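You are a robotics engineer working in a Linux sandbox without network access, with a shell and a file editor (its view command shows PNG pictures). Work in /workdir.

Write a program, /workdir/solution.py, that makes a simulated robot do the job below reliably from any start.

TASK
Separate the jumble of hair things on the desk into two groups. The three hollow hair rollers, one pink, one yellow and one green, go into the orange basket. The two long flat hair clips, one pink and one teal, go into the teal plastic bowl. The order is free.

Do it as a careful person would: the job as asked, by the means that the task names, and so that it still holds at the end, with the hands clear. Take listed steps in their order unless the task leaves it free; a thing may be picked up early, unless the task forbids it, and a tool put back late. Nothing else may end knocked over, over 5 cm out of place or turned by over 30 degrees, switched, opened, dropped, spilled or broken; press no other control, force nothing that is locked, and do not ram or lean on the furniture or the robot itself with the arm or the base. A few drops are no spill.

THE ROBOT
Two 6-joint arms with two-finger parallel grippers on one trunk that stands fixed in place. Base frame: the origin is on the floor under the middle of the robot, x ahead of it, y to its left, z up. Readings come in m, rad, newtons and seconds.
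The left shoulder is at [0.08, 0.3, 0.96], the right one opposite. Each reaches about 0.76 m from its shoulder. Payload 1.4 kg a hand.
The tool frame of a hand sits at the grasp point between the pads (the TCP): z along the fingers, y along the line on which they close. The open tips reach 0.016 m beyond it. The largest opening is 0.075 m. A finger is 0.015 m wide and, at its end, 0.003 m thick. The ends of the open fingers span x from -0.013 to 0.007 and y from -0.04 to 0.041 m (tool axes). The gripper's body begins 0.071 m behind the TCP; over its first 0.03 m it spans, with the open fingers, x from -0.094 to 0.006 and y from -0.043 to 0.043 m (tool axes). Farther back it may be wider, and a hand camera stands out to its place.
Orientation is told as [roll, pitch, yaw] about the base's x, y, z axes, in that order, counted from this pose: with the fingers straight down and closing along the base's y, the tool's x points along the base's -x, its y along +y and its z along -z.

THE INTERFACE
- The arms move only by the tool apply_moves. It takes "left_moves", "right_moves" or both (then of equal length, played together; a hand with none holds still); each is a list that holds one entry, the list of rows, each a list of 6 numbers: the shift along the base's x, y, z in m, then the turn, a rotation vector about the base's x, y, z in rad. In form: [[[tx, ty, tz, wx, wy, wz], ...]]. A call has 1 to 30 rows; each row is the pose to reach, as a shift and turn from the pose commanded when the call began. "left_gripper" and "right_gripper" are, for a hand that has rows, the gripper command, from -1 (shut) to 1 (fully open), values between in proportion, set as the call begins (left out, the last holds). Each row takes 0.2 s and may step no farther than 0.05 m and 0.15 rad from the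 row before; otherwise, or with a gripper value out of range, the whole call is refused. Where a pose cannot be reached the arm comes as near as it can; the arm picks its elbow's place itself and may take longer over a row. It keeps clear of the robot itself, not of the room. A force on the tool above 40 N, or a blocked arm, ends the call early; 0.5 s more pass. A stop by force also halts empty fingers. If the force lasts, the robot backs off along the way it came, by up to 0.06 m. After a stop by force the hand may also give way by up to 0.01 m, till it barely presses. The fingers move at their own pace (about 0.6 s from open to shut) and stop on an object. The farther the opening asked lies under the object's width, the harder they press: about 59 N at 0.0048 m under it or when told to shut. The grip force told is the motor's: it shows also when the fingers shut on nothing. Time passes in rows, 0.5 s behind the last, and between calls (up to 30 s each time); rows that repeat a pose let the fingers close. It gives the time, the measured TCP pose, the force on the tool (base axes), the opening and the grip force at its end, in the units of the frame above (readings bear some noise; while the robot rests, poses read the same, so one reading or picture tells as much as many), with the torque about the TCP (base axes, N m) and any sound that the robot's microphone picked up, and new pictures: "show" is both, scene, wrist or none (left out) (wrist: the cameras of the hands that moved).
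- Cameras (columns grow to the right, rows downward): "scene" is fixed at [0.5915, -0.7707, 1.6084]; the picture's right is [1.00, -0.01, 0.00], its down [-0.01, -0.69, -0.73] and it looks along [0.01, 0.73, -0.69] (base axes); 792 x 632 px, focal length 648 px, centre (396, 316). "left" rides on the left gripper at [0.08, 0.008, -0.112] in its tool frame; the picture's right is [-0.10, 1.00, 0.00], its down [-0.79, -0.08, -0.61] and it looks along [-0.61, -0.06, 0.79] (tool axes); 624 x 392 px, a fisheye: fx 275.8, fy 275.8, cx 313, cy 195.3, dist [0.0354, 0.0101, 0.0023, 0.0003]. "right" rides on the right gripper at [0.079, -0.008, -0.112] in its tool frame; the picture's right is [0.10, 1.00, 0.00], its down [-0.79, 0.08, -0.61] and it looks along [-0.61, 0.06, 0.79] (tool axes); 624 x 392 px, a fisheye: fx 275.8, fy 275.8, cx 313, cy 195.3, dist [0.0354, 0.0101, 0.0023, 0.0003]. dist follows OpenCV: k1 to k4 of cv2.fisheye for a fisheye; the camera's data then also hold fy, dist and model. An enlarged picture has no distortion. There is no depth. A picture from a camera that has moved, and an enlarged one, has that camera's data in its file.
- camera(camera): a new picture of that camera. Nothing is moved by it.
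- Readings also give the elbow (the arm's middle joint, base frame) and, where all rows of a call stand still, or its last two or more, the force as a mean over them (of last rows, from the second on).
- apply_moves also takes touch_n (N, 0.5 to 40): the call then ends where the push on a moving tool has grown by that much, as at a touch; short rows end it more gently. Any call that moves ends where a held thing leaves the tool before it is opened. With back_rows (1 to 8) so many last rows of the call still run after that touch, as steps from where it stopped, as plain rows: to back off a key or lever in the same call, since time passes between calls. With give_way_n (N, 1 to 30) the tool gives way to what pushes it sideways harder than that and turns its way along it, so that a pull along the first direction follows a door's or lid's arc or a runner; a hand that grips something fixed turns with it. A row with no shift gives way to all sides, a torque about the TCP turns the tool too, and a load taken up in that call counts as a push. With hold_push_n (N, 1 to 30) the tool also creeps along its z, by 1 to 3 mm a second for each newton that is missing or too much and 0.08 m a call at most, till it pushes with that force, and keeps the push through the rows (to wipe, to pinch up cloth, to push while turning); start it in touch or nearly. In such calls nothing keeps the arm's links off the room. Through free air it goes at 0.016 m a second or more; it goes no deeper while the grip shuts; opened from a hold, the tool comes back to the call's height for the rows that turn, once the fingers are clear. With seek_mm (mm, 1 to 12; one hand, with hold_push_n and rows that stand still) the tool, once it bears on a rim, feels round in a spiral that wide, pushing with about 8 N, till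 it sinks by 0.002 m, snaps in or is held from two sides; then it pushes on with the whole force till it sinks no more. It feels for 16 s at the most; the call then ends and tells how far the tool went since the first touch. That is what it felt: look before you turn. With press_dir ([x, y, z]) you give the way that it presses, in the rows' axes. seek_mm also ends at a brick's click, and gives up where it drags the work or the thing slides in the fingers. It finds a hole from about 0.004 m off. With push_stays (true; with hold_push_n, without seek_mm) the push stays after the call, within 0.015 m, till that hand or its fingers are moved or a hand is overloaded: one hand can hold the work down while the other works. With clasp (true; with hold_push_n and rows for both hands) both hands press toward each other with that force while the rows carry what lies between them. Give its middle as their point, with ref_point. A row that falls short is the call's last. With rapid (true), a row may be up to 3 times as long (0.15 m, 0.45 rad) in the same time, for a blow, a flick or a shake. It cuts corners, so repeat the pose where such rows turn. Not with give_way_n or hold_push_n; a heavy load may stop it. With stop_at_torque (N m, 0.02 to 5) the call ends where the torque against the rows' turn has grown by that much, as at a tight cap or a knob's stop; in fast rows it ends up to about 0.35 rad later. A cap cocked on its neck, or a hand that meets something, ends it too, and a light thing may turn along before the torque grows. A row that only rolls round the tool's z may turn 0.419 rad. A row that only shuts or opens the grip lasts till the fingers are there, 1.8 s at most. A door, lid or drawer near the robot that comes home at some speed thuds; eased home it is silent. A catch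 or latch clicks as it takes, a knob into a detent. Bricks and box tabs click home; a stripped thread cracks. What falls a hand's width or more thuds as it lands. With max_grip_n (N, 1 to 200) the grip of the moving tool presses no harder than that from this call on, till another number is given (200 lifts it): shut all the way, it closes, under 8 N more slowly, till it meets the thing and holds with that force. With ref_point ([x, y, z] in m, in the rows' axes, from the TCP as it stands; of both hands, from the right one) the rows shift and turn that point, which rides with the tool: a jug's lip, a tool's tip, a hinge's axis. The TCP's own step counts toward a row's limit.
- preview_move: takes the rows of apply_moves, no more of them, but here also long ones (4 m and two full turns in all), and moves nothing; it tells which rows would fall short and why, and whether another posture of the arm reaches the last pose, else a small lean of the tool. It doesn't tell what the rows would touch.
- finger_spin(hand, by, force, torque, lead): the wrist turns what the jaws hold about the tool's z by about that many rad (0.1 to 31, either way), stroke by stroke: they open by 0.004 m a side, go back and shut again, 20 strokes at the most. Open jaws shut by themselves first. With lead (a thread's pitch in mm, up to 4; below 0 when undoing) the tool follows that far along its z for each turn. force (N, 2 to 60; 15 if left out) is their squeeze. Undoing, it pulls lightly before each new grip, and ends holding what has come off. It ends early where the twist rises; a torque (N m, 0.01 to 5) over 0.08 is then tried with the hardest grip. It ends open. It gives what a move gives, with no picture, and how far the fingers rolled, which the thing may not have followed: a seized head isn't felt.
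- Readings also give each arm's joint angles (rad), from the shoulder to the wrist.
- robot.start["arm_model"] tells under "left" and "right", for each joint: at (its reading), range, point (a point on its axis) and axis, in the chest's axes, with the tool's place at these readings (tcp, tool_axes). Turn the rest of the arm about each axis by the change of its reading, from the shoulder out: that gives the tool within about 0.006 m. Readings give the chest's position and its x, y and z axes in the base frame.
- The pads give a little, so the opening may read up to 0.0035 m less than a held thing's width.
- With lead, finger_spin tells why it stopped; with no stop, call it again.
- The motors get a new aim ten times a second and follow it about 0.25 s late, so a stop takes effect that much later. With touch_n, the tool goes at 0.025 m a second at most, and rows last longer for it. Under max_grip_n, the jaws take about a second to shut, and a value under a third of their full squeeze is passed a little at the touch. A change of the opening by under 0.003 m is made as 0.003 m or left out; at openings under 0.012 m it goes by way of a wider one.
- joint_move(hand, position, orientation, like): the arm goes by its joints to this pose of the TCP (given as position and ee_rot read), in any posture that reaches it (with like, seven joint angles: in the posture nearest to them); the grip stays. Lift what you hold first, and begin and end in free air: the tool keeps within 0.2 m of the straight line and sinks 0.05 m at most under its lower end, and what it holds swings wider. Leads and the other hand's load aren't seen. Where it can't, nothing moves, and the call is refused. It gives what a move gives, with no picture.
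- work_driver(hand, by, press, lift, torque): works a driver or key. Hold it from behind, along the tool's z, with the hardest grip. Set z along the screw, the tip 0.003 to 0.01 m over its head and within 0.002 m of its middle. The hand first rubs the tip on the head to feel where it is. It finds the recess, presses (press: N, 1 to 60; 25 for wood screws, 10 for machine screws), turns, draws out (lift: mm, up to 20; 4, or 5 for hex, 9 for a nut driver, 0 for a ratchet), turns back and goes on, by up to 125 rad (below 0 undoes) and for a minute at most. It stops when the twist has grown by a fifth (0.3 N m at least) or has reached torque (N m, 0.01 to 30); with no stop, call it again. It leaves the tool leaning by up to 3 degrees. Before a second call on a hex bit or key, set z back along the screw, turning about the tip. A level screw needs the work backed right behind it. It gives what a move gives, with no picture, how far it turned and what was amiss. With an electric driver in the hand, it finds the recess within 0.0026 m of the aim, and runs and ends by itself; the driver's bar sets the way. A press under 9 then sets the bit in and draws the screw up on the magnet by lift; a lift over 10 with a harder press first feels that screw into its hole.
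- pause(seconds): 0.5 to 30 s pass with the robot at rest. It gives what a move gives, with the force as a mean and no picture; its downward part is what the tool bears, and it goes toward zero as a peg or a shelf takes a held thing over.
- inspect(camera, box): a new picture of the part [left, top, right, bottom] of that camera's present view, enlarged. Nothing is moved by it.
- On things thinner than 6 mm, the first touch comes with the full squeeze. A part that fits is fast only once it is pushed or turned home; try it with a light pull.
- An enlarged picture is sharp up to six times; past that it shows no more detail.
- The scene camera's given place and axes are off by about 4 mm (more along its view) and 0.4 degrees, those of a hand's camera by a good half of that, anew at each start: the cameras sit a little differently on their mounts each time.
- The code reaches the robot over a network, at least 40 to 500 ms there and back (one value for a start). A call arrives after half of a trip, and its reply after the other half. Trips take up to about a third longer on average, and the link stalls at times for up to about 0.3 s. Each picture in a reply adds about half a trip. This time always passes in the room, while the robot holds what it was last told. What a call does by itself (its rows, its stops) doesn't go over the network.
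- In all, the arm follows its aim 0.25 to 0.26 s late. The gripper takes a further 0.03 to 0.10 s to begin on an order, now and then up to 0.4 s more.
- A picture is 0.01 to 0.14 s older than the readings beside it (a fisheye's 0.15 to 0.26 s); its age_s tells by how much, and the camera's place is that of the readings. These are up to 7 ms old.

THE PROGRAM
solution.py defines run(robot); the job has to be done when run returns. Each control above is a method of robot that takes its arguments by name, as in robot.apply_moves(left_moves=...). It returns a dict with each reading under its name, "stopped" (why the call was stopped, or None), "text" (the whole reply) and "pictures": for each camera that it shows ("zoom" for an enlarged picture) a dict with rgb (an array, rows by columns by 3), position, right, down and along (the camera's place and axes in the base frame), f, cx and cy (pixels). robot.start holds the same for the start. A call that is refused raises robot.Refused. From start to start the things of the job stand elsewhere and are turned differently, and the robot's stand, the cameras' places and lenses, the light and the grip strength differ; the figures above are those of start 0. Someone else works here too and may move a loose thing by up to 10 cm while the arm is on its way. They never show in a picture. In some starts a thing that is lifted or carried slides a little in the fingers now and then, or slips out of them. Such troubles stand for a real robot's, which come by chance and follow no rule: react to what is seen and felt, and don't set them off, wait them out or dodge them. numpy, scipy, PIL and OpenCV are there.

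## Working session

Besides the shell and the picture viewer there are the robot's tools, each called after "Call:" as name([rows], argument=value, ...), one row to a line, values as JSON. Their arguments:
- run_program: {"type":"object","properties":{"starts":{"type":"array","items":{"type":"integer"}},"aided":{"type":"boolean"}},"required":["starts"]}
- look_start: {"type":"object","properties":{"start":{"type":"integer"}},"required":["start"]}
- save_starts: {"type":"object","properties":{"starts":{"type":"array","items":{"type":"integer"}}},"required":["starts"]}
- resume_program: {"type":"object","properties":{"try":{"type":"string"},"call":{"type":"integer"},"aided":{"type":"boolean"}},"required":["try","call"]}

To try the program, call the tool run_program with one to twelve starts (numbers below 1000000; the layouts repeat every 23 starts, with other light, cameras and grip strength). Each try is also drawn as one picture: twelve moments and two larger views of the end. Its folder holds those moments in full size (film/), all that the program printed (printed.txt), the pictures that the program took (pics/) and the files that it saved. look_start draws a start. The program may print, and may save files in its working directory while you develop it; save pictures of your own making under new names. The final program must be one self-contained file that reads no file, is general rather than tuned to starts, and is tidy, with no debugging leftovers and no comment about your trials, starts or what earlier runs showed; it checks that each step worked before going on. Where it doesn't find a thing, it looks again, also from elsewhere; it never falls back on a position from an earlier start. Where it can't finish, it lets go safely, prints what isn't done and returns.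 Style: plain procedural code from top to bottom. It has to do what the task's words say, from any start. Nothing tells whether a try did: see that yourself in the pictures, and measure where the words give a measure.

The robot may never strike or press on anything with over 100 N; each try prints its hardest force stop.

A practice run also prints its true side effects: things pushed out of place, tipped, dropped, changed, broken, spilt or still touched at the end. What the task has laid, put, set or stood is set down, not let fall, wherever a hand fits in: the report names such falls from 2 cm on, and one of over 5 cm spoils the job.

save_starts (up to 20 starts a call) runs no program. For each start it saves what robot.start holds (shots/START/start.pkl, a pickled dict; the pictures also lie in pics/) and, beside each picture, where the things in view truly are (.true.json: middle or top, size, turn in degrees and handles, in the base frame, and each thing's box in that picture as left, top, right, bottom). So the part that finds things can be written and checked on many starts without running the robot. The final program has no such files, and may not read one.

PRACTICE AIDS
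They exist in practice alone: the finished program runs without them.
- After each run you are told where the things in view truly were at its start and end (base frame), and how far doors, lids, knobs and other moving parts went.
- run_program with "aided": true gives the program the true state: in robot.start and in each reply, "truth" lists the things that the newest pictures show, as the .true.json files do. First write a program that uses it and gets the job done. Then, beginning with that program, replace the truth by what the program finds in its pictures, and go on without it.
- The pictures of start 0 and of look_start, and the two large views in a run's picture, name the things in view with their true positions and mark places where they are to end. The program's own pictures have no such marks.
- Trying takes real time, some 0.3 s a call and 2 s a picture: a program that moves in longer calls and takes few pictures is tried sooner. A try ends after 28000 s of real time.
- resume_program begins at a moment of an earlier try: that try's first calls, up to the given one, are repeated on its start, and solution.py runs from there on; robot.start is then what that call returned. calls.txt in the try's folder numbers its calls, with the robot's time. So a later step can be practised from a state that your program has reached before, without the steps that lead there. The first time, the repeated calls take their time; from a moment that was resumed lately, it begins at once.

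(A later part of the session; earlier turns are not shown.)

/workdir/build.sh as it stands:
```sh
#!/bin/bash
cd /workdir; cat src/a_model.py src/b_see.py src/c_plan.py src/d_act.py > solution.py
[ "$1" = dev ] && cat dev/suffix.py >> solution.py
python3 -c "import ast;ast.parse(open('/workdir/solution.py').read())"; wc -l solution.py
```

```bash
cd /workdir && cat src/c_plan.py
```

```text
# ---------------------------------------------------------------- planning

def beyond(excess):
    """Signed distance from a block, given how far points lie beyond it along each of its axes."""
    return np.sqrt(sum(np.maximum(e, 0) ** 2 for e in excess)) + np.minimum(np.maximum.reduce(excess), 0)


def distance_to(thing, points):
    """Distance of points, in a thing's own frame, from its surface."""
    x, y, z = points.T
    if thing["kind"] == "roller":
        return beyond([np.abs(x) - 0.0315, np.hypot(y, z) - thing["width"] / 2])
    distances = [beyond(list(np.maximum(block.min(0) - points, points - block.max(0)).T)) for block in thing["blocks"]]
    if thing["kind"] == "container":
        radius = np.hypot(x, y)
        for (r0, z0), (out, up) in zip(thing["wall"], np.diff(thing["wall"], axis=0)):
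            share = np.clip(((radius - r0) * out + (z - z0) * up) / (out ** 2 + up ** 2), 0, 1)
            distances.append(np.sqrt((radius - r0 - share * out) ** 2 + (z - z0 - share * up) ** 2) - 0.002)
    return np.minimum.reduce(distances)


def obstacles_for(world, hand, skip=None):
    """Shape, pose and leeway of what the hand has to keep off. What is already put away may be brushed."""
    other = HANDS[1 - HANDS.index(hand)]
    block = np.array([[-0.1, -0.05, -0.25], [0.11, 0.05, 0.016]])
    found = [(dict(kind="box", blocks=[block], corners=block), hand_pose(world, other), 0)]
    for name in known(world):
        thing = world["things"][name]
        if name != skip and thing["where"] != hand:
            found.append((thing, thing_pose(world, name), 0.002 if thing["where"] == "goal" else 0))
    return found


def clearance(obstacles, centres, radii):
    points = centres.reshape(-1, 3)
    room, square = points[:, 2] - DESK + 0.005, np.einsum("ij,ij->i", points, points)
    for thing, (position, rotation), leeway in obstacles:
        span = np.linalg.norm(thing["corners"], axis=1).max() + 0.06
        near = np.flatnonzero(square - 2 * points @ position < span ** 2 - position @ position)
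        room[near] = np.minimum(room[near], distance_to(thing, (points[near] - position) @ rotation) + leeway)
    return room.reshape(centres.shape[:-1]) - radii


def risk(obstacles, balls, pose, doubt):
    """About 1 where balls at that pose touch something; it fades with the room they have, measured in doubts."""
    room = clearance(obstacles, placed(balls[:, :3], *pose), balls[:, 3])
    depth = -room / (doubt + 0.025 * np.linalg.norm(balls[:, :3], axis=1))
    each = np.exp(np.minimum(depth, 0)) + 2 * np.maximum(depth, 0)
    return each.max(-1) + 0.05 * each.sum(-1)


def strain(arm, joints):
    """Cost of joints that are beyond their limits, or near the stretched arm."""
    over = np.maximum(arm["limits"][:, 0] - joints, joints - arm["limits"][:, 1])
    return 25 * np.maximum(over, 0).sum(-1) + 3 * np.maximum(over + 0.3, 0)[..., 2] ** 2


def approach_cost(world, hand, obstacles, gap, tcp, tool, back):
    """Cost of coming straight to tool poses, with the fingers that far apart, from an offset behind them."""
    arm = true_arm(world, hand)
    positions = tcp[:, None] + np.array([0, 0.2, 0.5, 1])[:, None] * back[:, None]
    rotations = np.repeat(tool[:, None], 4, axis=1)
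    joints = inverse(arm, positions[:, ::3], rotations[:, ::3])
    short = np.linalg.norm(forward(arm, joints)[0] - positions[:, ::3], axis=-1)
    links = np.exp(-clearance(obstacles, *link_balls(arm, joints[:, 0])).min(-1) / 0.01)
    return ((strain(arm, joints) + 200 * short).max(1) + links + joints[:, 0, 4:] ** 2 @ [0.15, 0.02]
            + risk(obstacles, hand_balls(gap), (positions, rotations), 0.002).max(1)
            + 15 * trespass(world, placed(HAND_BODY[:, :3], tcp, tool)))


def trespass(world, points):
    """How far low points stray from the area that the things and the robot span, to where unknown things may be."""
    spanned = [placed(world["things"][name]["corners"], *thing_pose(world, name)) for name in known(world)]
    spanned = np.vstack(spanned + [arm["base"] for arm in world["arms"].values()])
    sides = lathe([(1, 0)], 24)
    outside = (points @ sides.T - (spanned @ sides.T).max(0)).max(-1) - 0.02
    return np.maximum(np.minimum(outside, DESK + 0.2 - points[..., 2]), 0).max(-1)


def tool_and_back(guess, distance):
    """The tool's rotation for (heading, lean of the closing line, pitch, steepness), and the offset it comes from."""
    tool = Rotation.from_euler("ZXY", guess[:, :3] * [1, 1, -1]).as_matrix() @ FINGERS_DOWN
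    back = guess[:, 3:4] * UP - (1 - guess[:, 3:4]) * tool[..., 2]
    return tool, distance * back / np.linalg.norm(back, axis=1, keepdims=True)


def grasp_poses(world, name, gap, guess):
    """Tool poses for a grip across a thing; the last parameters tell where along it, and how deep in the fingers."""
    position, rotation = thing_pose(world, name)
    axis, guess = rotation[:, 0], guess.copy()
    if abs(axis[2]) < 0.7:
        facing = np.arctan2(axis[1], axis[0])
        guess[:, 0] = facing + np.pi * np.round((guess[:, 0] - facing) / np.pi)
    tool, back = tool_and_back(guess, 0.06)
    tcp = position + guess[:, 4:5] * axis + 0.002 * tool[..., 0] + guess[:, 5:6] * tool[..., 2]
    tips = np.array([(x, side * (gap / 2 + 0.002), z) for side in (-1, 1)
                     for x, z in ((0.005, 0.016), (-0.005, 0.016), (-0.013, 0.003))])
    too_low = np.maximum(DESK + 0.0006 - placed(tips, tcp, tool)[..., 2].min(1), 0)
    return tcp + back * (too_low / back[:, 2])[:, None], tool, back


def best_plan(world, poses, cost, least, greatest, earlier):
    """The cheapest parameters with their poses. An earlier plan is only touched up, as long as it stays good."""
    span, value = greatest - least + 1e-9, np.inf
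    if earlier and np.all((earlier["guess"] >= least) & (earlier["guess"] <= greatest)):
        guess, value = minimise(world, lambda g: cost(g) + 300 * (((g - earlier["guess"]) / span) ** 2).sum(1),
                                earlier["guess"][None], span / 60, (least, greatest), rounds=5)
    if not earlier or value > earlier["cost"] + 0.6:
        pool = world["random"].uniform(least, greatest, (2000, len(span)))
        guess, value = minimise(world, cost, pool, span / 10, (least, greatest), rounds=30, parents=48)
    tcp, tool, back = (part[0] for part in poses(guess[None]))
    return dict(cost=value, guess=guess, tcp=tcp, tool=tool, back=back)


def plan_grasp(world, hand, name, earlier=None):
    """The best grip on a thing with that hand, and the opening for it."""
    thing, (position, rotation) = world["things"][name], thing_pose(world, name)
    everything, others = obstacles_for(world, hand), obstacles_for(world, hand, skip=name)
    # Lean, pitch, steepness, place along the thing, depth: least, greatest, best, and the miss that costs 1.
    if rotation[2, 0] > 0.7:
        ranges = [(-0.3, 0.3, 0, 0.25), (-0.3, 1.3, 0.66, 0.9), (0.25, 1, 0.6, 2),
                  (0, 0.023, 0.017, 0.02), (-0.008, 0.006, 0.001, 0.014)]
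    elif thing["kind"] == "roller":
        ranges = [(-1.1, 1.1, 0, 2), (-0.5, 1, 0.2, 1.2), (0.25, 1, 0.5, 2),
                  (-0.02, 0.02, 0, 0.025), (-0.008, 0.004, 0.001, 0.014)]
    else:
        ranges = [(-0.7, 0.7, 0, 0.45), (-0.5, 1, 0.05, 0.9), (0.25, 1, 0.5, 2),
                  (-0.032, 0.036, 0.012, 0.03), (0, 0, 0, 1)]
    least, greatest, best, miss = np.array([(-np.pi, np.pi, 0, 20)] + ranges).T

    def poses(guess):
        return grasp_poses(world, name, gap, guess)

    def cost(guess):
        tcp, tool, back = poses(guess)
        return (approach_cost(world, hand, everything, gap, tcp, tool, back) + (((guess - best) / miss) ** 2).sum(1)
                + risk(others, thing["balls"], (position + LIFT * back, rotation), 0.002))

    plans, gaps = [], thing["width"] + np.array([0.016, 0.03] if thing["kind"] == "roller" else [0.014, 0.02])
    for gap in [earlier["gap"]] if earlier else gaps:
        plans.append(dict(best_plan(world, poses, cost, least, greatest, earlier), gap=gap))
    return min(plans, key=lambda plan: plan["cost"])


def release_poses(world, name, guess):
    """Tool poses that hold a thing in its container; the last parameters tell where, and how far from resting."""
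    thing, (position, rotation) = world["things"][name], own_pose(world, name)
    tool, back = tool_and_back(guess, 0.05)
    corners = placed(thing["corners"], guess[:, 4:] * [1, 1, -1], tool @ rotation)
    floor = np.interp(np.hypot(corners[..., 0], corners[..., 1]) + 0.001, *world["things"][thing["goal"]]["wall"].T)
    middle = np.c_[thing_pose(world, thing["goal"])[0][:2] + guess[:, 4:6], DESK + (floor - corners[..., 2]).max(1)]
    return middle - tool @ position, tool, back


def plan_release(world, hand, name, earlier=None):
    """The best way to set a held thing into its container: low, steady, and with room for the hand."""
    thing, (position, rotation) = world["things"][name], own_pose(world, name)
    everything, others = obstacles_for(world, hand), obstacles_for(world, hand, skip=thing["goal"])
    gap, span = thing["width"] + LET_GO, world["things"][thing["goal"]]["wall"][1, 0] - 0.012
    least, greatest = np.array([(-np.pi, np.pi), (-1.1, 1.1), (-0.6, 1.2), (0.3, 1),
                                (-span, span), (-span, span), (0.004, 0.03)]).T

    def poses(guess):
        return release_poses(world, name, guess)

    def cost(guess):
        tcp, tool, back = poses(guess)
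        middle, axes = tcp + tool @ position, tool @ rotation
        fall = middle[:, 2] - DESK - thing["width"] / 2
        if thing["kind"] == "roller":
            tilt = np.arccos(np.minimum(np.abs(axes[:, 2, 0]), 1))
            fall -= (0.0315 - thing["width"] / 2) * np.exp(-(tilt / 0.3) ** 4)
        return (30 * fall + (fall / 0.045) ** 4 + risk(others, thing["balls"], (middle, axes), 0.003)
                + approach_cost(world, hand, everything, gap, tcp, tool, back))

    return dict(best_plan(world, poses, cost, least, greatest, earlier), gap=gap)


def plan_path(world, hand, end):
    """Joints along a curve from where the arm is to the given ones that keeps off everything, and its worst risk."""
    arm, start, obstacles = true_arm(world, hand), true_joints(world, hand), obstacles_for(world, hand)
    balls, name = hand_balls(arm["gap"]), held_by(world, hand)
    if name:
        load = world["things"][name]["balls"]
        balls = np.vstack([balls, np.c_[placed(load[:, :3], *own_pose(world, name)), load[:, 3]]])

    def curve(bends, count):
        t = np.linspace(0, 1, count)[:, None]
        return start + t * (end - start) + 3 * t * (1 - t) * ((1 - t) * bends[..., None, :6] + t * bends[..., None, 6:])

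    def cost(bends):
        joints = curve(bends, 22)
        pose = forward(arm, joints)
        danger = risk(obstacles, balls, pose, 0.008) + strain(arm, joints)
        danger += np.exp(-clearance(obstacles, *link_balls(arm, joints)).min(-1) / 0.012)
        length = np.linalg.norm(np.diff(pose[0], axis=1), axis=-1).sum(1)
        return danger[:, 1:-1].max(1) + 3 * danger.mean(1) + 1.5 * length + 0.05 * (bends ** 2).sum(1)

    pool = world["random"].normal(size=(100, 12)) * world["random"].uniform(0, 0.25, (100, 1))
    pool[:, [1, 7]] -= world["random"].uniform(0, 0.5, (100, 2))
    path = curve(minimise(world, cost, pool, 0.12, rounds=14, parents=6)[0], 80)
    return path, risk(obstacles, balls, forward(arm, path[6:-6]), 0.002).max()
```

```bash
cd /workdir && cat src/d_act.py; cat dev/suffix.py; cat dev/devlog.py; cat dev/sm.sh
```

```text
# ---------------------------------------------------------------- moving

def command(world, **arguments):
    """One call of apply_moves; true if it ran to its end."""
    try:
        reading = world["robot"].apply_moves(**arguments)
    except world["robot"].Refused:
        return False
    note_reading(world, reading)
    return not reading["stopped"]


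def rows_along(world, hand, path, count=None, pace=1.0):
    """Evenly spaced rows that take the tool from where it is read through a path of true joints."""
    arm = world["arms"][hand]
    joints = np.vstack([arm["joints"], path - errors(world, hand)[:6]])
    positions, rotations = forward(arm, joints)
    steps = np.maximum(np.linalg.norm(np.diff(positions, axis=0), axis=1) / 0.025,
                       np.linalg.norm(turn_between(rotations[:-1], rotations[1:]), axis=1) / 0.1)
    progress = np.r_[0, np.cumsum(steps + 1e-9)]
    stops = np.linspace(0, progress[-1], 1 + (count or min(int(progress[-1] / pace) + 1, 30)))[1:]
    position, rotation = forward(arm, np.column_stack([np.interp(stops, progress, angle) for angle in joints.T]))
    return [np.c_[position - positions[0], turn_between(rotations[0], rotation)].tolist()]


def follow(world, hand, path, pace=1.0):
    return command(world, **{hand + "_moves": rows_along(world, hand, path, pace=pace)})


def line_to(world, hand, position, rotation):
    start, turn = hand_pose(world, hand)
    share = np.linspace(0, 1, 13)[1:, None]
    return inverse(true_arm(world, hand), start + share * (position - start),
                   turned(share * turn_between(turn, rotation)) @ turn)


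def settle(world, hand, position, rotation, tolerance):
    """Go straight to a pose, and make up for what the soft joints fall short by. False if the tool met something."""
    for step in range(10):
        tcp, tool = hand_pose(world, hand)
        if step and position[2] < tcp[2] and world["arms"][hand]["force"][2] > 6:
            command(world, **{hand + "_moves": [[np.r_[tcp - position, 0, 0, 0].tolist()]]})
            return False
        miss = np.hypot(np.linalg.norm(tcp - position), 0.06 * np.linalg.norm(turn_between(tool, rotation)))
        if miss < tolerance + 0.0003 * step:
            return True
        if not follow(world, hand, line_to(world, hand, position, rotation), pace=0.5):
            return False
    return miss < tolerance + 0.006


def back_off(world, hand, offset):
    """Leave the work by an offset. The joints' friction swallows the first bit of any rise, so that bit comes first."""
    rows = [np.r_[0.013 * UP + share * offset, 0, 0, 0].tolist() for share in np.linspace(0, 1, 6)]
    command(world, **{hand + "_moves": [rows]})


def set_gap(world, hand, gap):
    command(world, **{hand + "_moves": STILL, hand + "_gripper": float(min(2 * gap / FULL_GAP - 1, 1))},
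            max_grip_n=GRIP_N)


def look(world, hands):
    """Look from the scene camera and from these hands, and again while something may still be moving."""
    for _ in range(3):
        reading = world["robot"].apply_moves(show="both", **{hand + "_moves": STILL for hand in hands})
        note_reading(world, reading)
        for hand in HANDS:
            name = held_by(world, hand)
            if name and not grips(world, hand, name):
                world["things"][name]["where"] = None
        before = {name: thing_pose(world, name)[0] for name in known(world)}
        found = [name for name in absorb(world, reading["pictures"]) if world["things"][name]["where"] == "desk"]
        if all(name in before and np.linalg.norm(thing_pose(world, name)[0] - before[name]) < 0.012 for name in found):
            return


def grips(world, hand, name):
    width = world["things"][name]["width"]
    return 0.4 * width < world["arms"][hand]["gap"] < width + 0.009


def approach(world, hand, name, planner, plan=None):
    """Bring a hand to just before the planner's pose, looking and revising after each leg. Gives the plan, or None."""
    thing, close, setbacks = world["things"][name], False, 0
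    where = thing["where"]
    for _ in range(16):
        if thing["where"] != where or setbacks > 2:
            break
        plan = planner(world, hand, name, plan)
        (position, rotation), tcp, tool, back = hand_pose(world, hand), plan["tcp"], plan["tool"], plan["back"]
        off = (np.linalg.norm(position - tcp - np.clip((position - tcp) @ back / (back @ back), 0, 1.3) * back)
               + 0.07 * np.linalg.norm(turn_between(rotation, tool)))
        if close and off < 0.014:
            return plan
        if close:
            back_off(world, hand, 0.5 * way_out)
        if abs(plan["gap"] - world["arms"][hand]["gap"]) > 0.004 and where == "desk":
            set_gap(world, hand, plan["gap"])
        close, way_out = off < 0.018 and not close, back
        if close and not settle(world, hand, tcp + 0.4 * back, tool, 0.004):
            back_off(world, hand, 0.5 * back)
            close, plan, setbacks = False, None, setbacks + 1
        elif not close:
            setbacks += not go_one_leg(world, hand, tcp + back, tool)
        look(world, [hand])
    if close:
        back_off(world, hand, 0.5 * way_out)
    return None


def go_one_leg(world, hand, position, rotation):
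    """Go the first stretch of a clear path to a pose. False if there is none, or if the arm was stopped."""
    arm = true_arm(world, hand)
    path, danger = plan_path(world, hand, inverse(arm, position, rotation))
    way = np.cumsum(np.linalg.norm(np.diff(forward(arm, path)[0], axis=0), axis=1))
    return danger < 2 and follow(world, hand, path[1:][way <= way[-1] / (way[-1] // 0.14 + 1)])


def lookout(hand, x, y, z, tilt):
    """A pose high above the desk from which a hand's camera sees its side of it."""
    return np.array([x, y if hand == "left" else -y, z]), turned([0, -tilt, 0]) @ FINGERS_DOWN


def raise_hands(world):
    """Both hands go up from where they start, and only then forward to their lookouts."""
    moves = {}
    for hand in HANDS:
        above = line_to(world, hand, *lookout(hand, hand_pose(world, hand)[0][0], LOOKOUTS[0][1], 1.03, 0.2))
        path = np.vstack([above, inverse(true_arm(world, hand), *lookout(hand, *LOOKOUTS[0]))])
        moves[hand + "_moves"] = rows_along(world, hand, path, count=18)
    command(world, **moves)


def withdraw(world, hand, spot=LOOKOUTS[0]):
    """Take a hand to a lookout, unless it is there."""
    position, rotation = lookout(hand, *spot)
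    if np.linalg.norm(hand_pose(world, hand)[0] - position) > 0.05:
        follow(world, hand, plan_path(world, hand, inverse(true_arm(world, hand), position, rotation))[0])


# ---------------------------------------------------------------- the job

def take_in_hand(world, hand, name):
    """Believe a thing held: shutting has centred it between the pads and turned it along them."""
    (position, rotation), (tcp, tool) = thing_pose(world, name), hand_pose(world, hand)
    position, rotation = (position - tcp) @ tool, tool.T @ rotation
    if world["things"][name]["kind"] == "clip":
        face = rotation[:, 1 + np.abs(rotation[1, 1:]).argmax()]
        square = np.cross(face, [0, np.sign(face[1]), 0])
    else:
        square = np.cross(rotation[:, 0], rotation[:, 0] * [1, 0, 1])
    set_thing(world, name, hand, (position * [1, 0, 1], turned(square) @ rotation))


def pick(world, hand, name, plan):
    """Grip a thing and lift it a little. Gives the grip's plan if the thing is held."""
    thing = world["things"][name]
    thing["tries"] += 1
    plan = approach(world, hand, name, plan_grasp, plan)
    if not plan:
        return None
    settle(world, hand, plan["tcp"], plan["tool"], 0.0015 if thing["kind"] == "clip" else 0.003)
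    set_gap(world, hand, 0)
    thing["handled"] = True
    if grips(world, hand, name):
        take_in_hand(world, hand, name)
        back_off(world, hand, LIFT * plan["back"])
    else:
        set_gap(world, hand, plan["gap"])
        back_off(world, hand, plan["back"])
    look(world, [hand])
    return plan if thing["where"] == hand else None


def come_to_rest(world, name, where):
    """Believe a thing let go: a roller ends on its foot if it was near upright, and otherwise on its side."""
    thing, (position, rotation) = world["things"][name], thing_pose(world, name)
    if thing["kind"] == "roller":
        axis = rotation[:, 0] * np.sign(rotation[2, 0])
        rotation = turned(np.arctan2(axis[1], axis[0]) * UP) @ thing["rests"][int(axis[2] < 0.93)]
        position = position + 0.03 * (rotation[:, 0] - axis)
        position[2] = DESK + 0.003 - (thing["corners"] @ rotation[2]).min()
    else:
        position = position - 0.005 * UP
    set_thing(world, name, where, (position, rotation))


def place(world, hand, name, grasp):
    """Set a held thing into its container and back off; if that fails, it goes back to where it was taken."""
    plan, where = approach(world, hand, name, plan_release), "goal"
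    if not plan and held_by(world, hand):
        approach(world, hand, name, lambda *_: grasp)
        plan, where = grasp, None
    if held_by(world, hand):
        settle(world, hand, plan["tcp"], plan["tool"], 0.003)
        come_to_rest(world, name, where)
        set_gap(world, hand, world["things"][name]["width"] + LET_GO)
        back_off(world, hand, plan["back"])


def next_grasp(world):
    """The easiest grip on any thing that is still to be put away: hand, thing and plan."""
    things, choices = world["things"], []
    for name, thing in things.items():
        if thing["goal"] and thing["where"] == "desk" and things[thing["goal"]]["where"] and thing["tries"] < 6:
            ends = np.array([thing_pose(world, name)[0], thing_pose(world, thing["goal"])[0]])
            hand = min(HANDS, key=lambda h: np.linalg.norm(ends - world["arms"][h]["base"], axis=1).max())
            plan = plan_grasp(world, hand, name)
            rank = plan["cost"] + 10 * (thing["kind"] == "clip") + 0.5 * alike(world, name, thing["goal"])
            choices.append((rank, hand, name, plan))
    return min(choices, key=lambda choice: choice[0])[1:] if choices else None


def missing(world):
    return [name for name, thing in world["things"].items() if thing["kind"] != "box" and not thing["where"]]


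def undone(world):
    return [name for name, thing in world["things"].items() if thing["goal"] and thing["where"] != "goal"]


def survey(world):
    """Look over the desk with both hands raised, from one lookout after the other while anything is missing."""
    for spot in LOOKOUTS:
        for hand in HANDS:
            withdraw(world, hand, spot)
        look(world, HANDS)
        if not missing(world):
            break
    return missing(world)


def run(robot):
    world = new_world(robot)
    absorb(world, {"scene": robot.start["pictures"]["scene"]})
    raise_hands(world)
    lost = survey(world)
    for _ in range(3):
        for _ in range(20):
            choice = next_grasp(world)
            if not choice:
                break
            hand, name, plan = choice
            withdraw(world, HANDS[1 - HANDS.index(hand)])
            grasp = pick(world, hand, name, plan)
            if grasp:
                place(world, hand, name, grasp)
            if set(missing(world)) - set(lost):
                lost = survey(world)
        lost = survey(world)
        if not undone(world):
            break
    for name in undone(world):
        print(f"Not done: the {name} is not in the {world['things'][name]['goal']}.")


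# ================================================================ DEV ONLY
import sys as _sys, time as _time, pickle as _pickle
_sys.path.insert(0, '/workdir/dev')
import devlog as _devlog
run = _devlog.wrap(globals())
import time,pickle,traceback,numpy as np,copy
def truth_of(T,DESK=0.843):
    out={}; clips=[t for t in T if t['name']=='sectioning clip']
    for t in T:
        n=t['name']
        if 'size' not in t: continue
        c=np.array(t['centre']); a=np.radians(t['yaw'])
        if n=='hair roller': n={0.036:'pink',0.04:'green',0.03:'yellow'}.get(min(t['size']),'x')+' roller'
        elif n=='roller basket': n='basket'; c[2]=DESK
        elif n=='tint bowl': n='bowl'; c=c-0.0175*np.array([np.cos(a),np.sin(a),0]); c[2]=DESK
        elif n=='hair pins box': n='pin box'; c[2]=DESK
        elif n=='sectioning clip' and len(clips)==2: n='pink clip' if t is clips[0] else 'teal clip'; c[2]+=0.003
        else: continue
        out[n]=(c,a,t.get('tilt',0))
    return out
def short(n): return {'basket':'BA','bowl':'BO','pin box':'PB'}.get(n) or n[0]+n.split()[1][0]
def report(G,w,tr):
    o=[]
    for n,t in w['things'].items():
        s=short(n)
        if not t['where']: o.append(s+':NONE'); continue
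        s+={'desk':'','goal':'@G'}.get(t['where'],'@H')
        p,R=G['thing_pose'](w,n)
        if n not in tr: s+=':?'
        else:
            s+=':%.0f,%.0f,%.0f'%tuple((p-tr[n][0])*1000)
            if t['kind']=='roller': s+='/t%.0f(%d)'%(np.degrees(np.arccos(min(1,abs(R[2,0])))),tr[n][2]) if (R[2,0]<0.99 or tr[n][2]) else ''
            elif n!='basket':
                s+='/%.0f'%(((np.degrees(np.arctan2(R[1,0],R[0,0])-tr[n][1])+90)%(180 if n=='pin box' else 360))-90)
                if R[2,2]<0.99 or tr[n][2]: s+='/t%.0f(%d)'%(np.degrees(np.arccos(min(1,R[2,2]))),tr[n][2])
            elif tr[n][2]: s+='/TILT%d'%tr[n][2]
        if 'dbg' in t and t['where'] in('desk','goal'): s+='[%.1f/%.1f]'%t['dbg']
        o.append(s)
    return ' '.join(o).replace('-0,','0,').replace(',-0',',0')
def wrap(G):
    np.set_printoptions(suppress=True)
    run=G['run']; S=dict(tr={},t=0,n=0,f=None,replies=[],snaps={})
    def log(*a):
        print('#%d %.0fs'%(S['n'],S['t']),*a,file=S['f'],flush=True)
    G['_log']=log
    def hook(name,after):
        if name not in G: return
        f=G[name]
        def g(*a,**k):
            t=time.process_time(); r=f(*a,**k); after(r,time.process_time()-t,*a,**k); return r
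        G[name]=g
    f0=G['absorb']
    def absorb(w,p):
        S['w']=w; S['snaps'][S['n']]=pickle.dumps({k:v for k,v in w.items() if k!='robot'}); return f0(w,p)
    G['absorb']=absorb
    hook('absorb',lambda r,dt,w,p:log('LOOK',''.join(c[0] for c in p),'%.1f'%dt,report(G,w,S['tr']),('CHANGED '+str(r)) if r else ''))
    hook('plan_grasp',lambda r,dt,w,h,n,*a,**k:log('grasp',h,n,'%.2f gap%.0f'%(r['cost'],r['gap']*1e3),np.round(r['guess'],3)))
    hook('plan_release',lambda r,dt,w,h,n,*a,**k:log('release',n,'%.2f'%r['cost'],np.round(r['guess'],3)))
    hook('plan_path',lambda r,dt,w,h,*a,**k:log('path',h,'risk %.2f'%r[1]))
    hook('settle',lambda r,dt,w,h,p,R,tol,*a,**k:log('settle',h,r,'tol%.1f'%(tol*1e3),'at',np.round(p,3),'miss',np.round((G['hand_pose'](w,h)[0]-p)*1e3,1),'%.1fdeg'%np.degrees(np.linalg.norm(G['turn_between'](G['hand_pose'](w,h)[1],R))),'F',S['r'][h+'_ft_force']))
    hook('set_gap',lambda r,dt,w,h,g:log('gap',h,'%.1f -> %.1f'%(g*1e3,w['arms'][h]['gap']*1e3),S['r'][h+'_gripper_force']))
    hook('pick',lambda r,dt,w,h,n,*a:log('PICK',h,n,bool(r)))
    hook('place',lambda r,dt,w,h,n,*a:log('PLACE',h,n,w['things'][n]['where']))
    class Proxy:
        def __init__(s,rb): s.rb=rb; s.start=rb.start; s.Refused=rb.Refused
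        def __getattr__(s,name):
            def call(**k):
                try: r=getattr(s.rb,name)(**k)
                except s.rb.Refused as e: log('REFUSED',e); raise
                S['n']+=1; S['t']=r.get('t',S['t']); S['r']=r
                if 'truth' in r:
                    tr=truth_of(r['truth'])
                    for n,v in tr.items():
                        if n in S['tr'] and 'w' in S and n in S['w']['things'] and S['w']['things'][n]['where'] not in('left','right') and np.linalg.norm(v[0]-S['tr'][n][0])>(0.003 if ' ' not in n else 0.008): log('  truth moved',n,np.round((v[0]-S['tr'][n][0])*1e3))
                    S['tr'].update(tr)
                if r.get('stopped'): log('STOPPED',r['stopped'])
                for key in r:
                    if 'reach' in key or 'sound' in key or 'heard' in key: log('NOTE',key,r[key])
                S['replies'].append((S['n'],name,k,{a:b for a,b in r.items() if a!='pictures'},{c:{a:b for a,b in p.items() if a!='rgb'} for c,p in r.get('pictures',{}).items()}))
                return r
            return call
    def new_run(robot):
        S.update(f=open('log.txt','w'),n=0,t=0,replies=[],snaps={},tr=truth_of(robot.start.get('truth',[]))); t=time.time()
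        try: run(Proxy(robot))
        except Exception: log(traceback.format_exc()); print(traceback.format_exc()[-600:])
        log('END real %.0fs cpu %.0fs'%(time.time()-t,time.process_time()))
        pickle.dump((S['replies'],S['snaps']),open('log.pkl','wb'))
    return new_run
#!/bin/bash
for d in /workdir/runs/$1_start*; do echo "== $(basename $d) looks $(grep -c LOOK $d/log.txt) $(cat $d/printed.txt | head -3)"; grep -h "STOP\|NOTE\|moved\|False\|REFU\|Error\|None$" $d/log.txt | cut -c1-130 | sed 's/  */ /g; s/truth moved/mv/; s/ at \[[^]]*\]//'; grep CHANGED $d/log.txt | tail -n +3 | sed "s/ .*CHANGED//; s/'//g; s/ roller/R/g; s/ clip/C/g" | tr '\n' ' '; echo; done
```

```bash
cd /workdir && ./build.sh dev && nproc
```

```text
1133 solution.py
2
```

Call:
run_program(starts=[2,4,5,6], aided=true)

```text
start 2: the program ran to its end; ended at 293 s after 136 calls; force stops 0; side effects: none; picture: runs/008_start2/film.png
truly, at the start (base frame, m): hair roller middle [0.635, 0.155, 0.874], turned 160.0 degrees; roller basket middle [0.589, -0.016, 0.897], turned -92.0 degrees; hair roller middle [0.506, 0.237, 0.874], turned -168.0 degrees; hair roller middle [0.506, 0.377, 0.874], turned -156.0 degrees; sectioning clip middle [0.504, -0.233, 0.847], turned -90.0 degrees; tint bowl middle [0.531, -0.37, 0.872], turned -92.0 degrees; sectioning clip middle [0.519, -0.196, 0.847], turned -90.0 degrees; sectioning clip jaw middle [0.504, -0.24, 0.854], turned to -0.0 degrees (shut 0.0, open 24.0); sectioning clip jaw middle [0.519, -0.202, 0.854], turned to -0.0 degrees (shut 0.0, open 24.0); second station desk right drawer middle [0.556, -0.352, 0.735], slid to 0.0 (shut 0.0, open 0.25); hair ties box middle [0.576, -0.516, 0.863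], turned -92.0 degrees; hair oil bottle middle [0.513, -0.593, 0.908], turned -92.0 degrees; second station desk left drawer middle [0.571, 0.072, 0.735], slid to 0.0 (shut 0.0, open 0.25); hair pins box middle [0.725, 0.28, 0.928], turned -84.0 degrees; samples box middle [0.728, -0.329, 0.914], turned -92.0 degrees; samples box middle [0.73, -0.263, 0.914], turned -92.0 degrees
truly, at the end (base frame, m): hair roller middle [0.586, 0.049, 0.878], turned 162.0 degrees; roller basket middle [0.589, -0.016, 0.897], turned -92.0 degrees; hair roller middle [0.538, 0.005, 0.878], turned 172.0 degrees; hair roller middle [0.534, -0.05, 0.878], turned -179.0 degrees; sectioning clip middle [0.532, -0.35, 0.862], turned -157.0 degrees; tint bowl middle [0.53, -0.37, 0.872], turned -92.0 degrees; sectioning clip middle [0.53, -0.336, 0.87], turned 15.0 degrees; sectioning clip jaw middle [0.534, -0.335, 0.879], turned to -0.0 degrees (shut 0.0, open 24.0); sectioning clip jaw middle [0.524, -0.353, 0.867], turned to -0.0 degrees (shut 0.0, open 24.0); hair pins box middle [0.725, 0.28, 0.928], turned -84.0 degrees; samples box middle [0.73, -0.263, 0.914], turned -92.0 degrees; samples box middle [0.728, -0.329, 0.914], turned -92.0 degrees; samples box middle [0.733, -0.197, 0.914], turned -92.0 degrees; sample box middle [0.731, -0.231, 0.893], turned -92.0 degrees; hair ties box middle [0.576, -0.516, 0.863], turned -92.0 degrees; samples box middle [0.735, -0.131, 0.914], turned -92.0 degrees
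truly, parts that move: sectioning clip jaw turns from 0 (shut) to 24 (open) degrees: -0 at the start, -0 to -0 on the way, -0 at the end; sectioning clip jaw turns from 0 (shut) to 24 (open) degrees: -0 at the start, -0 to -0 on the way, -0 at the end; second station desk right drawer slides from 0 (shut) to 250 (open) mm: 0 at the start, 0 to 0 on the way, 0 at the end; second station desk left drawer slides from 0 (shut) to 250 (open) mm: 0 at the start, 0 to 0 on the way, 0 at the end; sectioning clip jaw turns from 0 (shut) to 24 (open) degrees: 7.8 at the start, 7.8 to 7.8 on the way, 7.8 at the end; sectioning clip jaw turns from 0 (shut) to 24 (open) degrees: 7.5 at the start, 7.5 to 7.5 on the way, 7.5 at the end; sectioning clip jaw turns from 0 (shut) to 24 (open) degrees: 0 at the start, 0 to 0 on the way, 0 at the end; sectioning clip jaw turns from 0 (shut) to 24 (open) degrees: 1.9 at the start, 1.9 to 1.9 on the way, 1.9 at the end

start 4: the program ran to its end; ended at 244 s after 137 calls; force stops 0; side effects: none; picture: runs/008_start4/film.png
truly, at the start (base frame, m): hair roller middle [0.481, 0.305, 0.874], turned -86.0 degrees; roller basket middle [0.622, 0.04, 0.897], turned -87.0 degrees; hair roller middle [0.57, 0.394, 0.874], turned 165.0 degrees; hair roller middle [0.652, 0.365, 0.874], turned -129.0 degrees; sectioning clip middle [0.557, -0.184, 0.847], turned -85.0 degrees; tint bowl middle [0.596, -0.318, 0.872], turned -87.0 degrees; sectioning clip middle [0.569, -0.145, 0.847], turned -85.0 degrees; sectioning clip jaw middle [0.557, -0.191, 0.854], turned to -0.0 degrees (shut 0.0, open 24.0); sectioning clip jaw middle [0.569, -0.152, 0.854], turned to -0.0 degrees (shut 0.0, open 24.0); second station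 desk right drawer middle [0.619, -0.298, 0.735], slid to 0.0 (shut 0.0, open 0.25); hair ties box middle [0.653, -0.459, 0.863], turned -87.0 degrees; hair oil bottle middle [0.598, -0.542, 0.908], turned -87.0 degrees; balayage board middle [0.516, 0.697, 1.057], turned -25.0 degrees; white cart top right drawer middle [0.482, 0.735, 0.786], slid to 0.0 (shut 0.0, open 0.304); samples box middle [0.788, -0.26, 0.914], turned -87.0 degrees; samples box middle [0.785, -0.194, 0.914], turned -87.0 degrees
truly, at the end (base frame, m): hair roller middle [0.57, 0.064, 0.878], turned -112.0 degrees; roller basket middle [0.622, 0.04, 0.897], turned -87.0 degrees; hair roller middle [0.576, -0.005, 0.878], turned 163.0 degrees; hair roller middle [0.619, 0.105, 0.878], turned 178.0 degrees; sectioning clip middle [0.597, -0.3, 0.863], turned 175.0 degrees; tint bowl middle [0.596, -0.318, 0.872], turned -87.0 degrees; sectioning clip middle [0.6, -0.314, 0.869], turned 1.0 degrees; sectioning clip jaw middle [0.589, -0.299, 0.868], turned to -0.0 degrees (shut 0.0, open 24.0); sectioning clip jaw middle [0.604, -0.311, 0.876], turned to -0.0 degrees (shut 0.0, open 24.0); hair pins box middle [0.731, 0.346, 0.928], turned -79.0 degrees; hair ties box middle [0.653, -0.459, 0.863], turned -87.0 degrees; hair oil bottle middle [0.598, -0.542, 0.908], turned -87.0 degrees; samples box middle [0.788, -0.26, 0.914], turned -87.0 degrees; samples box middle [0.785, -0.194, 0.914], turned -87.0 degrees; second station desk right drawer middle [0.619, -0.298, 0.735], slid to 0.0 (shut 0.0, open 0.25); samples box middle [0.781, -0.128, 0.914], turned -87.0 degrees
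truly, parts that move: sectioning clip jaw turns from 0 (shut) to 24 (open) degrees: -0 at the start, -0 to -0 on the way, -0 at the end; sectioning clip jaw turns from 0 (shut) to 24 (open) degrees: -0 at the start, -0 to -0 on the way, -0 at the end; second station desk right drawer slides from 0 (shut) to 250 (open) mm: 0 at the start, 0 to 0 on the way, 0 at the end; white cart top right drawer slides from 0 (shut) to 304 (open) mm: 0 at the start, 0 to 0 on the way, 0 at the end; second station desk left drawer slides from 0 (shut) to 250 (open) mm: 0 at the start, 0 to 0 on the way, 0 at the end; sectioning clip jaw turns from 0 (shut) to 24 (open) degrees: -0 at the start, -0 to -0 on the way, -0 at the end; sectioning clip jaw turns from 0 (shut) to 24 (open) degrees: -0 at the start, -0 to -0 on the way, -0 at the end; sectioning clip jaw turns from 0 (shut) to 24 (open) degrees: -0 at the start, -0 to -0 on the way, -0 at the end

start 5: the program ran to its end; ended at 247 s after 135 calls; force stops 0; side effects: none; picture: runs/008_start5/film.png
truly, at the start (base frame, m): hair roller middle [0.524, 0.174, 0.874], turned -111.0 degrees; roller basket middle [0.619, -0.03, 0.897], turned -86.0 degrees; hair roller middle [0.489, 0.244, 0.874], turned -32.0 degrees; hair roller middle [0.56, 0.262, 0.874], turned 37.0 degrees; sectioning clip middle [0.558, -0.255, 0.847], turned -83.0 degrees; tint bowl middle [0.6, -0.388, 0.872], turned -86.0 degrees; sectioning clip middle [0.569, -0.216, 0.847], turned -84.0 degrees; sectioning clip jaw middle [0.558, -0.262, 0.854], turned to -0.0 degrees (shut 0.0, open 24.0); sectioning clip jaw middle [0.57, -0.223, 0.854], turned to -0.0 degrees (shut 0.0, open 24.0); second station desk right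 drawer middle [0.623, -0.367, 0.735], slid to 0.0 (shut 0.0, open 0.25); hair pins box middle [0.722, 0.279, 0.928], turned -78.0 degrees; second station desk left drawer middle [0.592, 0.056, 0.735], slid to 0.0 (shut 0.0, open 0.25); balayage board middle [0.5, 0.625, 1.057], turned -24.0 degrees; hair ties box middle [0.66, -0.528, 0.863], turned -86.0 degrees; hair oil bottle middle [0.606, -0.612, 0.908], turned -86.0 degrees; white cart top right drawer middle [0.465, 0.662, 0.786], slid to 0.0 (shut 0.0, open 0.304)
truly, at the end (base frame, m): hair roller middle [0.573, -0.07, 0.878], turned -127.0 degrees; roller basket middle [0.619, -0.03, 0.897], turned -86.0 degrees; hair roller middle [0.574, -0.005, 0.878], turned -55.0 degrees; hair roller middle [0.628, 0.028, 0.878], turned -3.0 degrees; sectioning clip middle [0.601, -0.373, 0.862], turned -177.0 degrees; tint bowl middle [0.6, -0.388, 0.872], turned -86.0 degrees; sectioning clip middle [0.603, -0.359, 0.869], turned -3.0 degrees; sectioning clip jaw middle [0.608, -0.362, 0.876], turned to -0.0 degrees (shut 0.0, open 24.0); sectioning clip jaw middle [0.593, -0.374, 0.867], turned to -0.0 degrees (shut 0.0, open 24.0); hair pins box middle [0.722, 0.279, 0.928], turned -78.0 degrees; balayage board middle [0.5, 0.625, 1.057], turned -24.0 degrees; samples box middle [0.786, -0.26, 0.914], turned -86.0 degrees; samples box middle [0.781, -0.194, 0.914], turned -86.0 degrees; samples box middle [0.791, -0.326, 0.914], turned -86.0 degrees; sample box middle [0.784, -0.228, 0.893], turned -86.0 degrees; samples box middle [0.776, -0.129, 0.914], turned -86.0 degrees
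truly, parts that move: sectioning clip jaw turns from 0 (shut) to 24 (open) degrees: -0 at the start, -0 to -0 on the way, -0 at the end; sectioning clip jaw turns from 0 (shut) to 24 (open) degrees: -0 at the start, -0 to -0 on the way, -0 at the end; second station desk right drawer slides from 0 (shut) to 250 (open) mm: 0 at the start, 0 to 0 on the way, 0 at the end; second station desk left drawer slides from 0 (shut) to 250 (open) mm: 0 at the start, 0 to 0 on the way, 0 at the end; white cart top right drawer slides from 0 (shut) to 304 (open) mm: 0 at the start, 0 to 0 on the way, 0 at the end; sectioning clip jaw turns from 0 (shut) to 24 (open) degrees: -0 at the start, -0 to -0 on the way, -0 at the end; sectioning clip jaw turns from 0 (shut) to 24 (open) degrees: -0 at the start, -0 to -0 on the way, -0 at the end; sectioning clip jaw turns from 0 (shut) to 24 (open) degrees: -0 at the start, -0 to -0 on the way, -0 at the end

start 6: the program ran to its end; ended at 278 s after 134 calls; force stops 0; side effects: none; picture: runs/008_start6/film.png
truly, at the start (base frame, m): hair roller middle [0.555, 0.122, 0.874], turned -64.0 degrees; roller basket middle [0.635, -0.072, 0.897], turned -95.0 degrees; hair roller middle [0.649, 0.127, 0.874], turned -78.0 degrees; hair roller middle [0.71, 0.276, 0.874], turned 92.0 degrees; sectioning clip middle [0.541, -0.286, 0.847], turned -92.0 degrees; tint bowl middle [0.562, -0.424, 0.872], turned -95.0 degrees; sectioning clip middle [0.558, -0.249, 0.847], turned -93.0 degrees; sectioning clip jaw middle [0.54, -0.292, 0.854], turned to -0.0 degrees (shut 0.0, open 24.0); sectioning clip jaw middle [0.557, -0.256, 0.854], turned to -0.0 degrees (shut 0.0, open 24.0); second station desk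 right drawer middle [0.588, -0.407, 0.735], slid to 0.0 (shut 0.0, open 0.25); hair ties box middle [0.6, -0.571, 0.863], turned -95.0 degrees; samples box middle [0.765, -0.326, 0.914], turned -95.0 degrees; sample box middle [0.768, -0.294, 0.893], turned -95.0 degrees; hair oil bottle middle [0.534, -0.646, 0.908], turned -95.0 degrees; balayage board middle [0.618, 0.593, 1.057], turned -33.0 degrees; samples box middle [0.76, -0.391, 0.914], turned -95.0 degrees
truly, at the end (base frame, m): hair roller middle [0.59, -0.12, 0.878], turned -42.0 degrees; roller basket middle [0.635, -0.072, 0.897], turned -95.0 degrees; hair roller middle [0.591, -0.056, 0.878], turned -67.0 degrees; hair roller middle [0.62, -0.013, 0.878], turned 55.0 degrees; sectioning clip middle [0.565, -0.408, 0.864], turned 172.0 degrees; tint bowl middle [0.562, -0.423, 0.872], turned -95.0 degrees; sectioning clip middle [0.57, -0.393, 0.87], turned -13.0 degrees; sectioning clip jaw middle [0.575, -0.392, 0.878], turned to -0.0 degrees (shut 0.0, open 24.0); sectioning clip jaw middle [0.557, -0.407, 0.869], turned to -0.0 degrees (shut 0.0, open 24.0); balayage board middle [0.618, 0.593, 1.057], turned -33.0 degrees; samples box middle [0.765, -0.326, 0.914], turned -95.0 degrees; samples box middle [0.771, -0.26, 0.914], turned -95.0 degrees; hair pins box middle [0.784, 0.217, 0.928], turned -87.0 degrees; samples box middle [0.76, -0.391, 0.914], turned -95.0 degrees; samples box middle [0.776, -0.194, 0.914], turned -95.0 degrees; sample box middle [0.768, -0.294, 0.893], turned -95.0 degrees
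truly, parts that move: sectioning clip jaw turns from 0 (shut) to 24 (open) degrees: -0 at the start, -0 to -0 on the way, -0 at the end; sectioning clip jaw turns from 0 (shut) to 24 (open) degrees: -0 at the start, -0 to -0 on the way, -0 at the end; second station desk right drawer slides from 0 (shut) to 250 (open) mm: 0 at the start, 0 to 0 on the way, 0 at the end; second station desk left drawer slides from 0 (shut) to 250 (open) mm: 0 at the start, 0 to 0 on the way, 0 at the end; sectioning clip jaw turns from 0 (shut) to 24 (open) degrees: -0 at the start, -0 to -0 on the way, -0 at the end; sectioning clip jaw turns from 0 (shut) to 24 (open) degrees: -0 at the start, -0 to -0 on the way, -0 at the end; sectioning clip jaw turns from 0 (shut) to 24 (open) degrees: -0 at the start, -0 to -0 on the way, -0 at the end; sectioning clip jaw turns from 0 (shut) to 24 (open) degrees: -0 at the start, -0 to -0 on the way, -0 at the end
```

```bash
cd /workdir && dev/sm.sh 008; tail -qn1 runs/008_*/log.txt
```

```text
== 008_start2 looks 48 
#52 119s mv pink roller [ 1. 8. -7.]
#112 244s mv pink clip [-1. 3. -8.]
#133 287s mv teal clip [-1. -4. -9.]

== 008_start4 looks 47 
#21 48s mv pink roller [-2. 0. -8.]
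#97 176s mv teal clip [8. 0. 0.]
#109 197s mv pink clip [-3. -3. -9.]
#134 239s mv teal clip [ 0. 12. -10.]

== 008_start5 looks 47 
#55 112s mv pink roller [ 5. -7. -12.]
#80 153s mv yellow roller [ 5. 0. -7.]
#104 200s mv pink clip [ -4. 4. -14.]
#132 241s mv teal clip [ -2. -8. -14.]

== 008_start6 looks 50 
#53 129s mv yellow roller [ 1. 2. -22.]
#107 231s mv pink roller [-6. -5. -3.]
#131 272s mv teal clip [ 0. -9. -11.]

#136 293s END real 614s cpu 84s
#137 244s END real 519s cpu 68s
#135 246s END real 517s cpu 72s
#134 278s END real 594s cpu 88s
```

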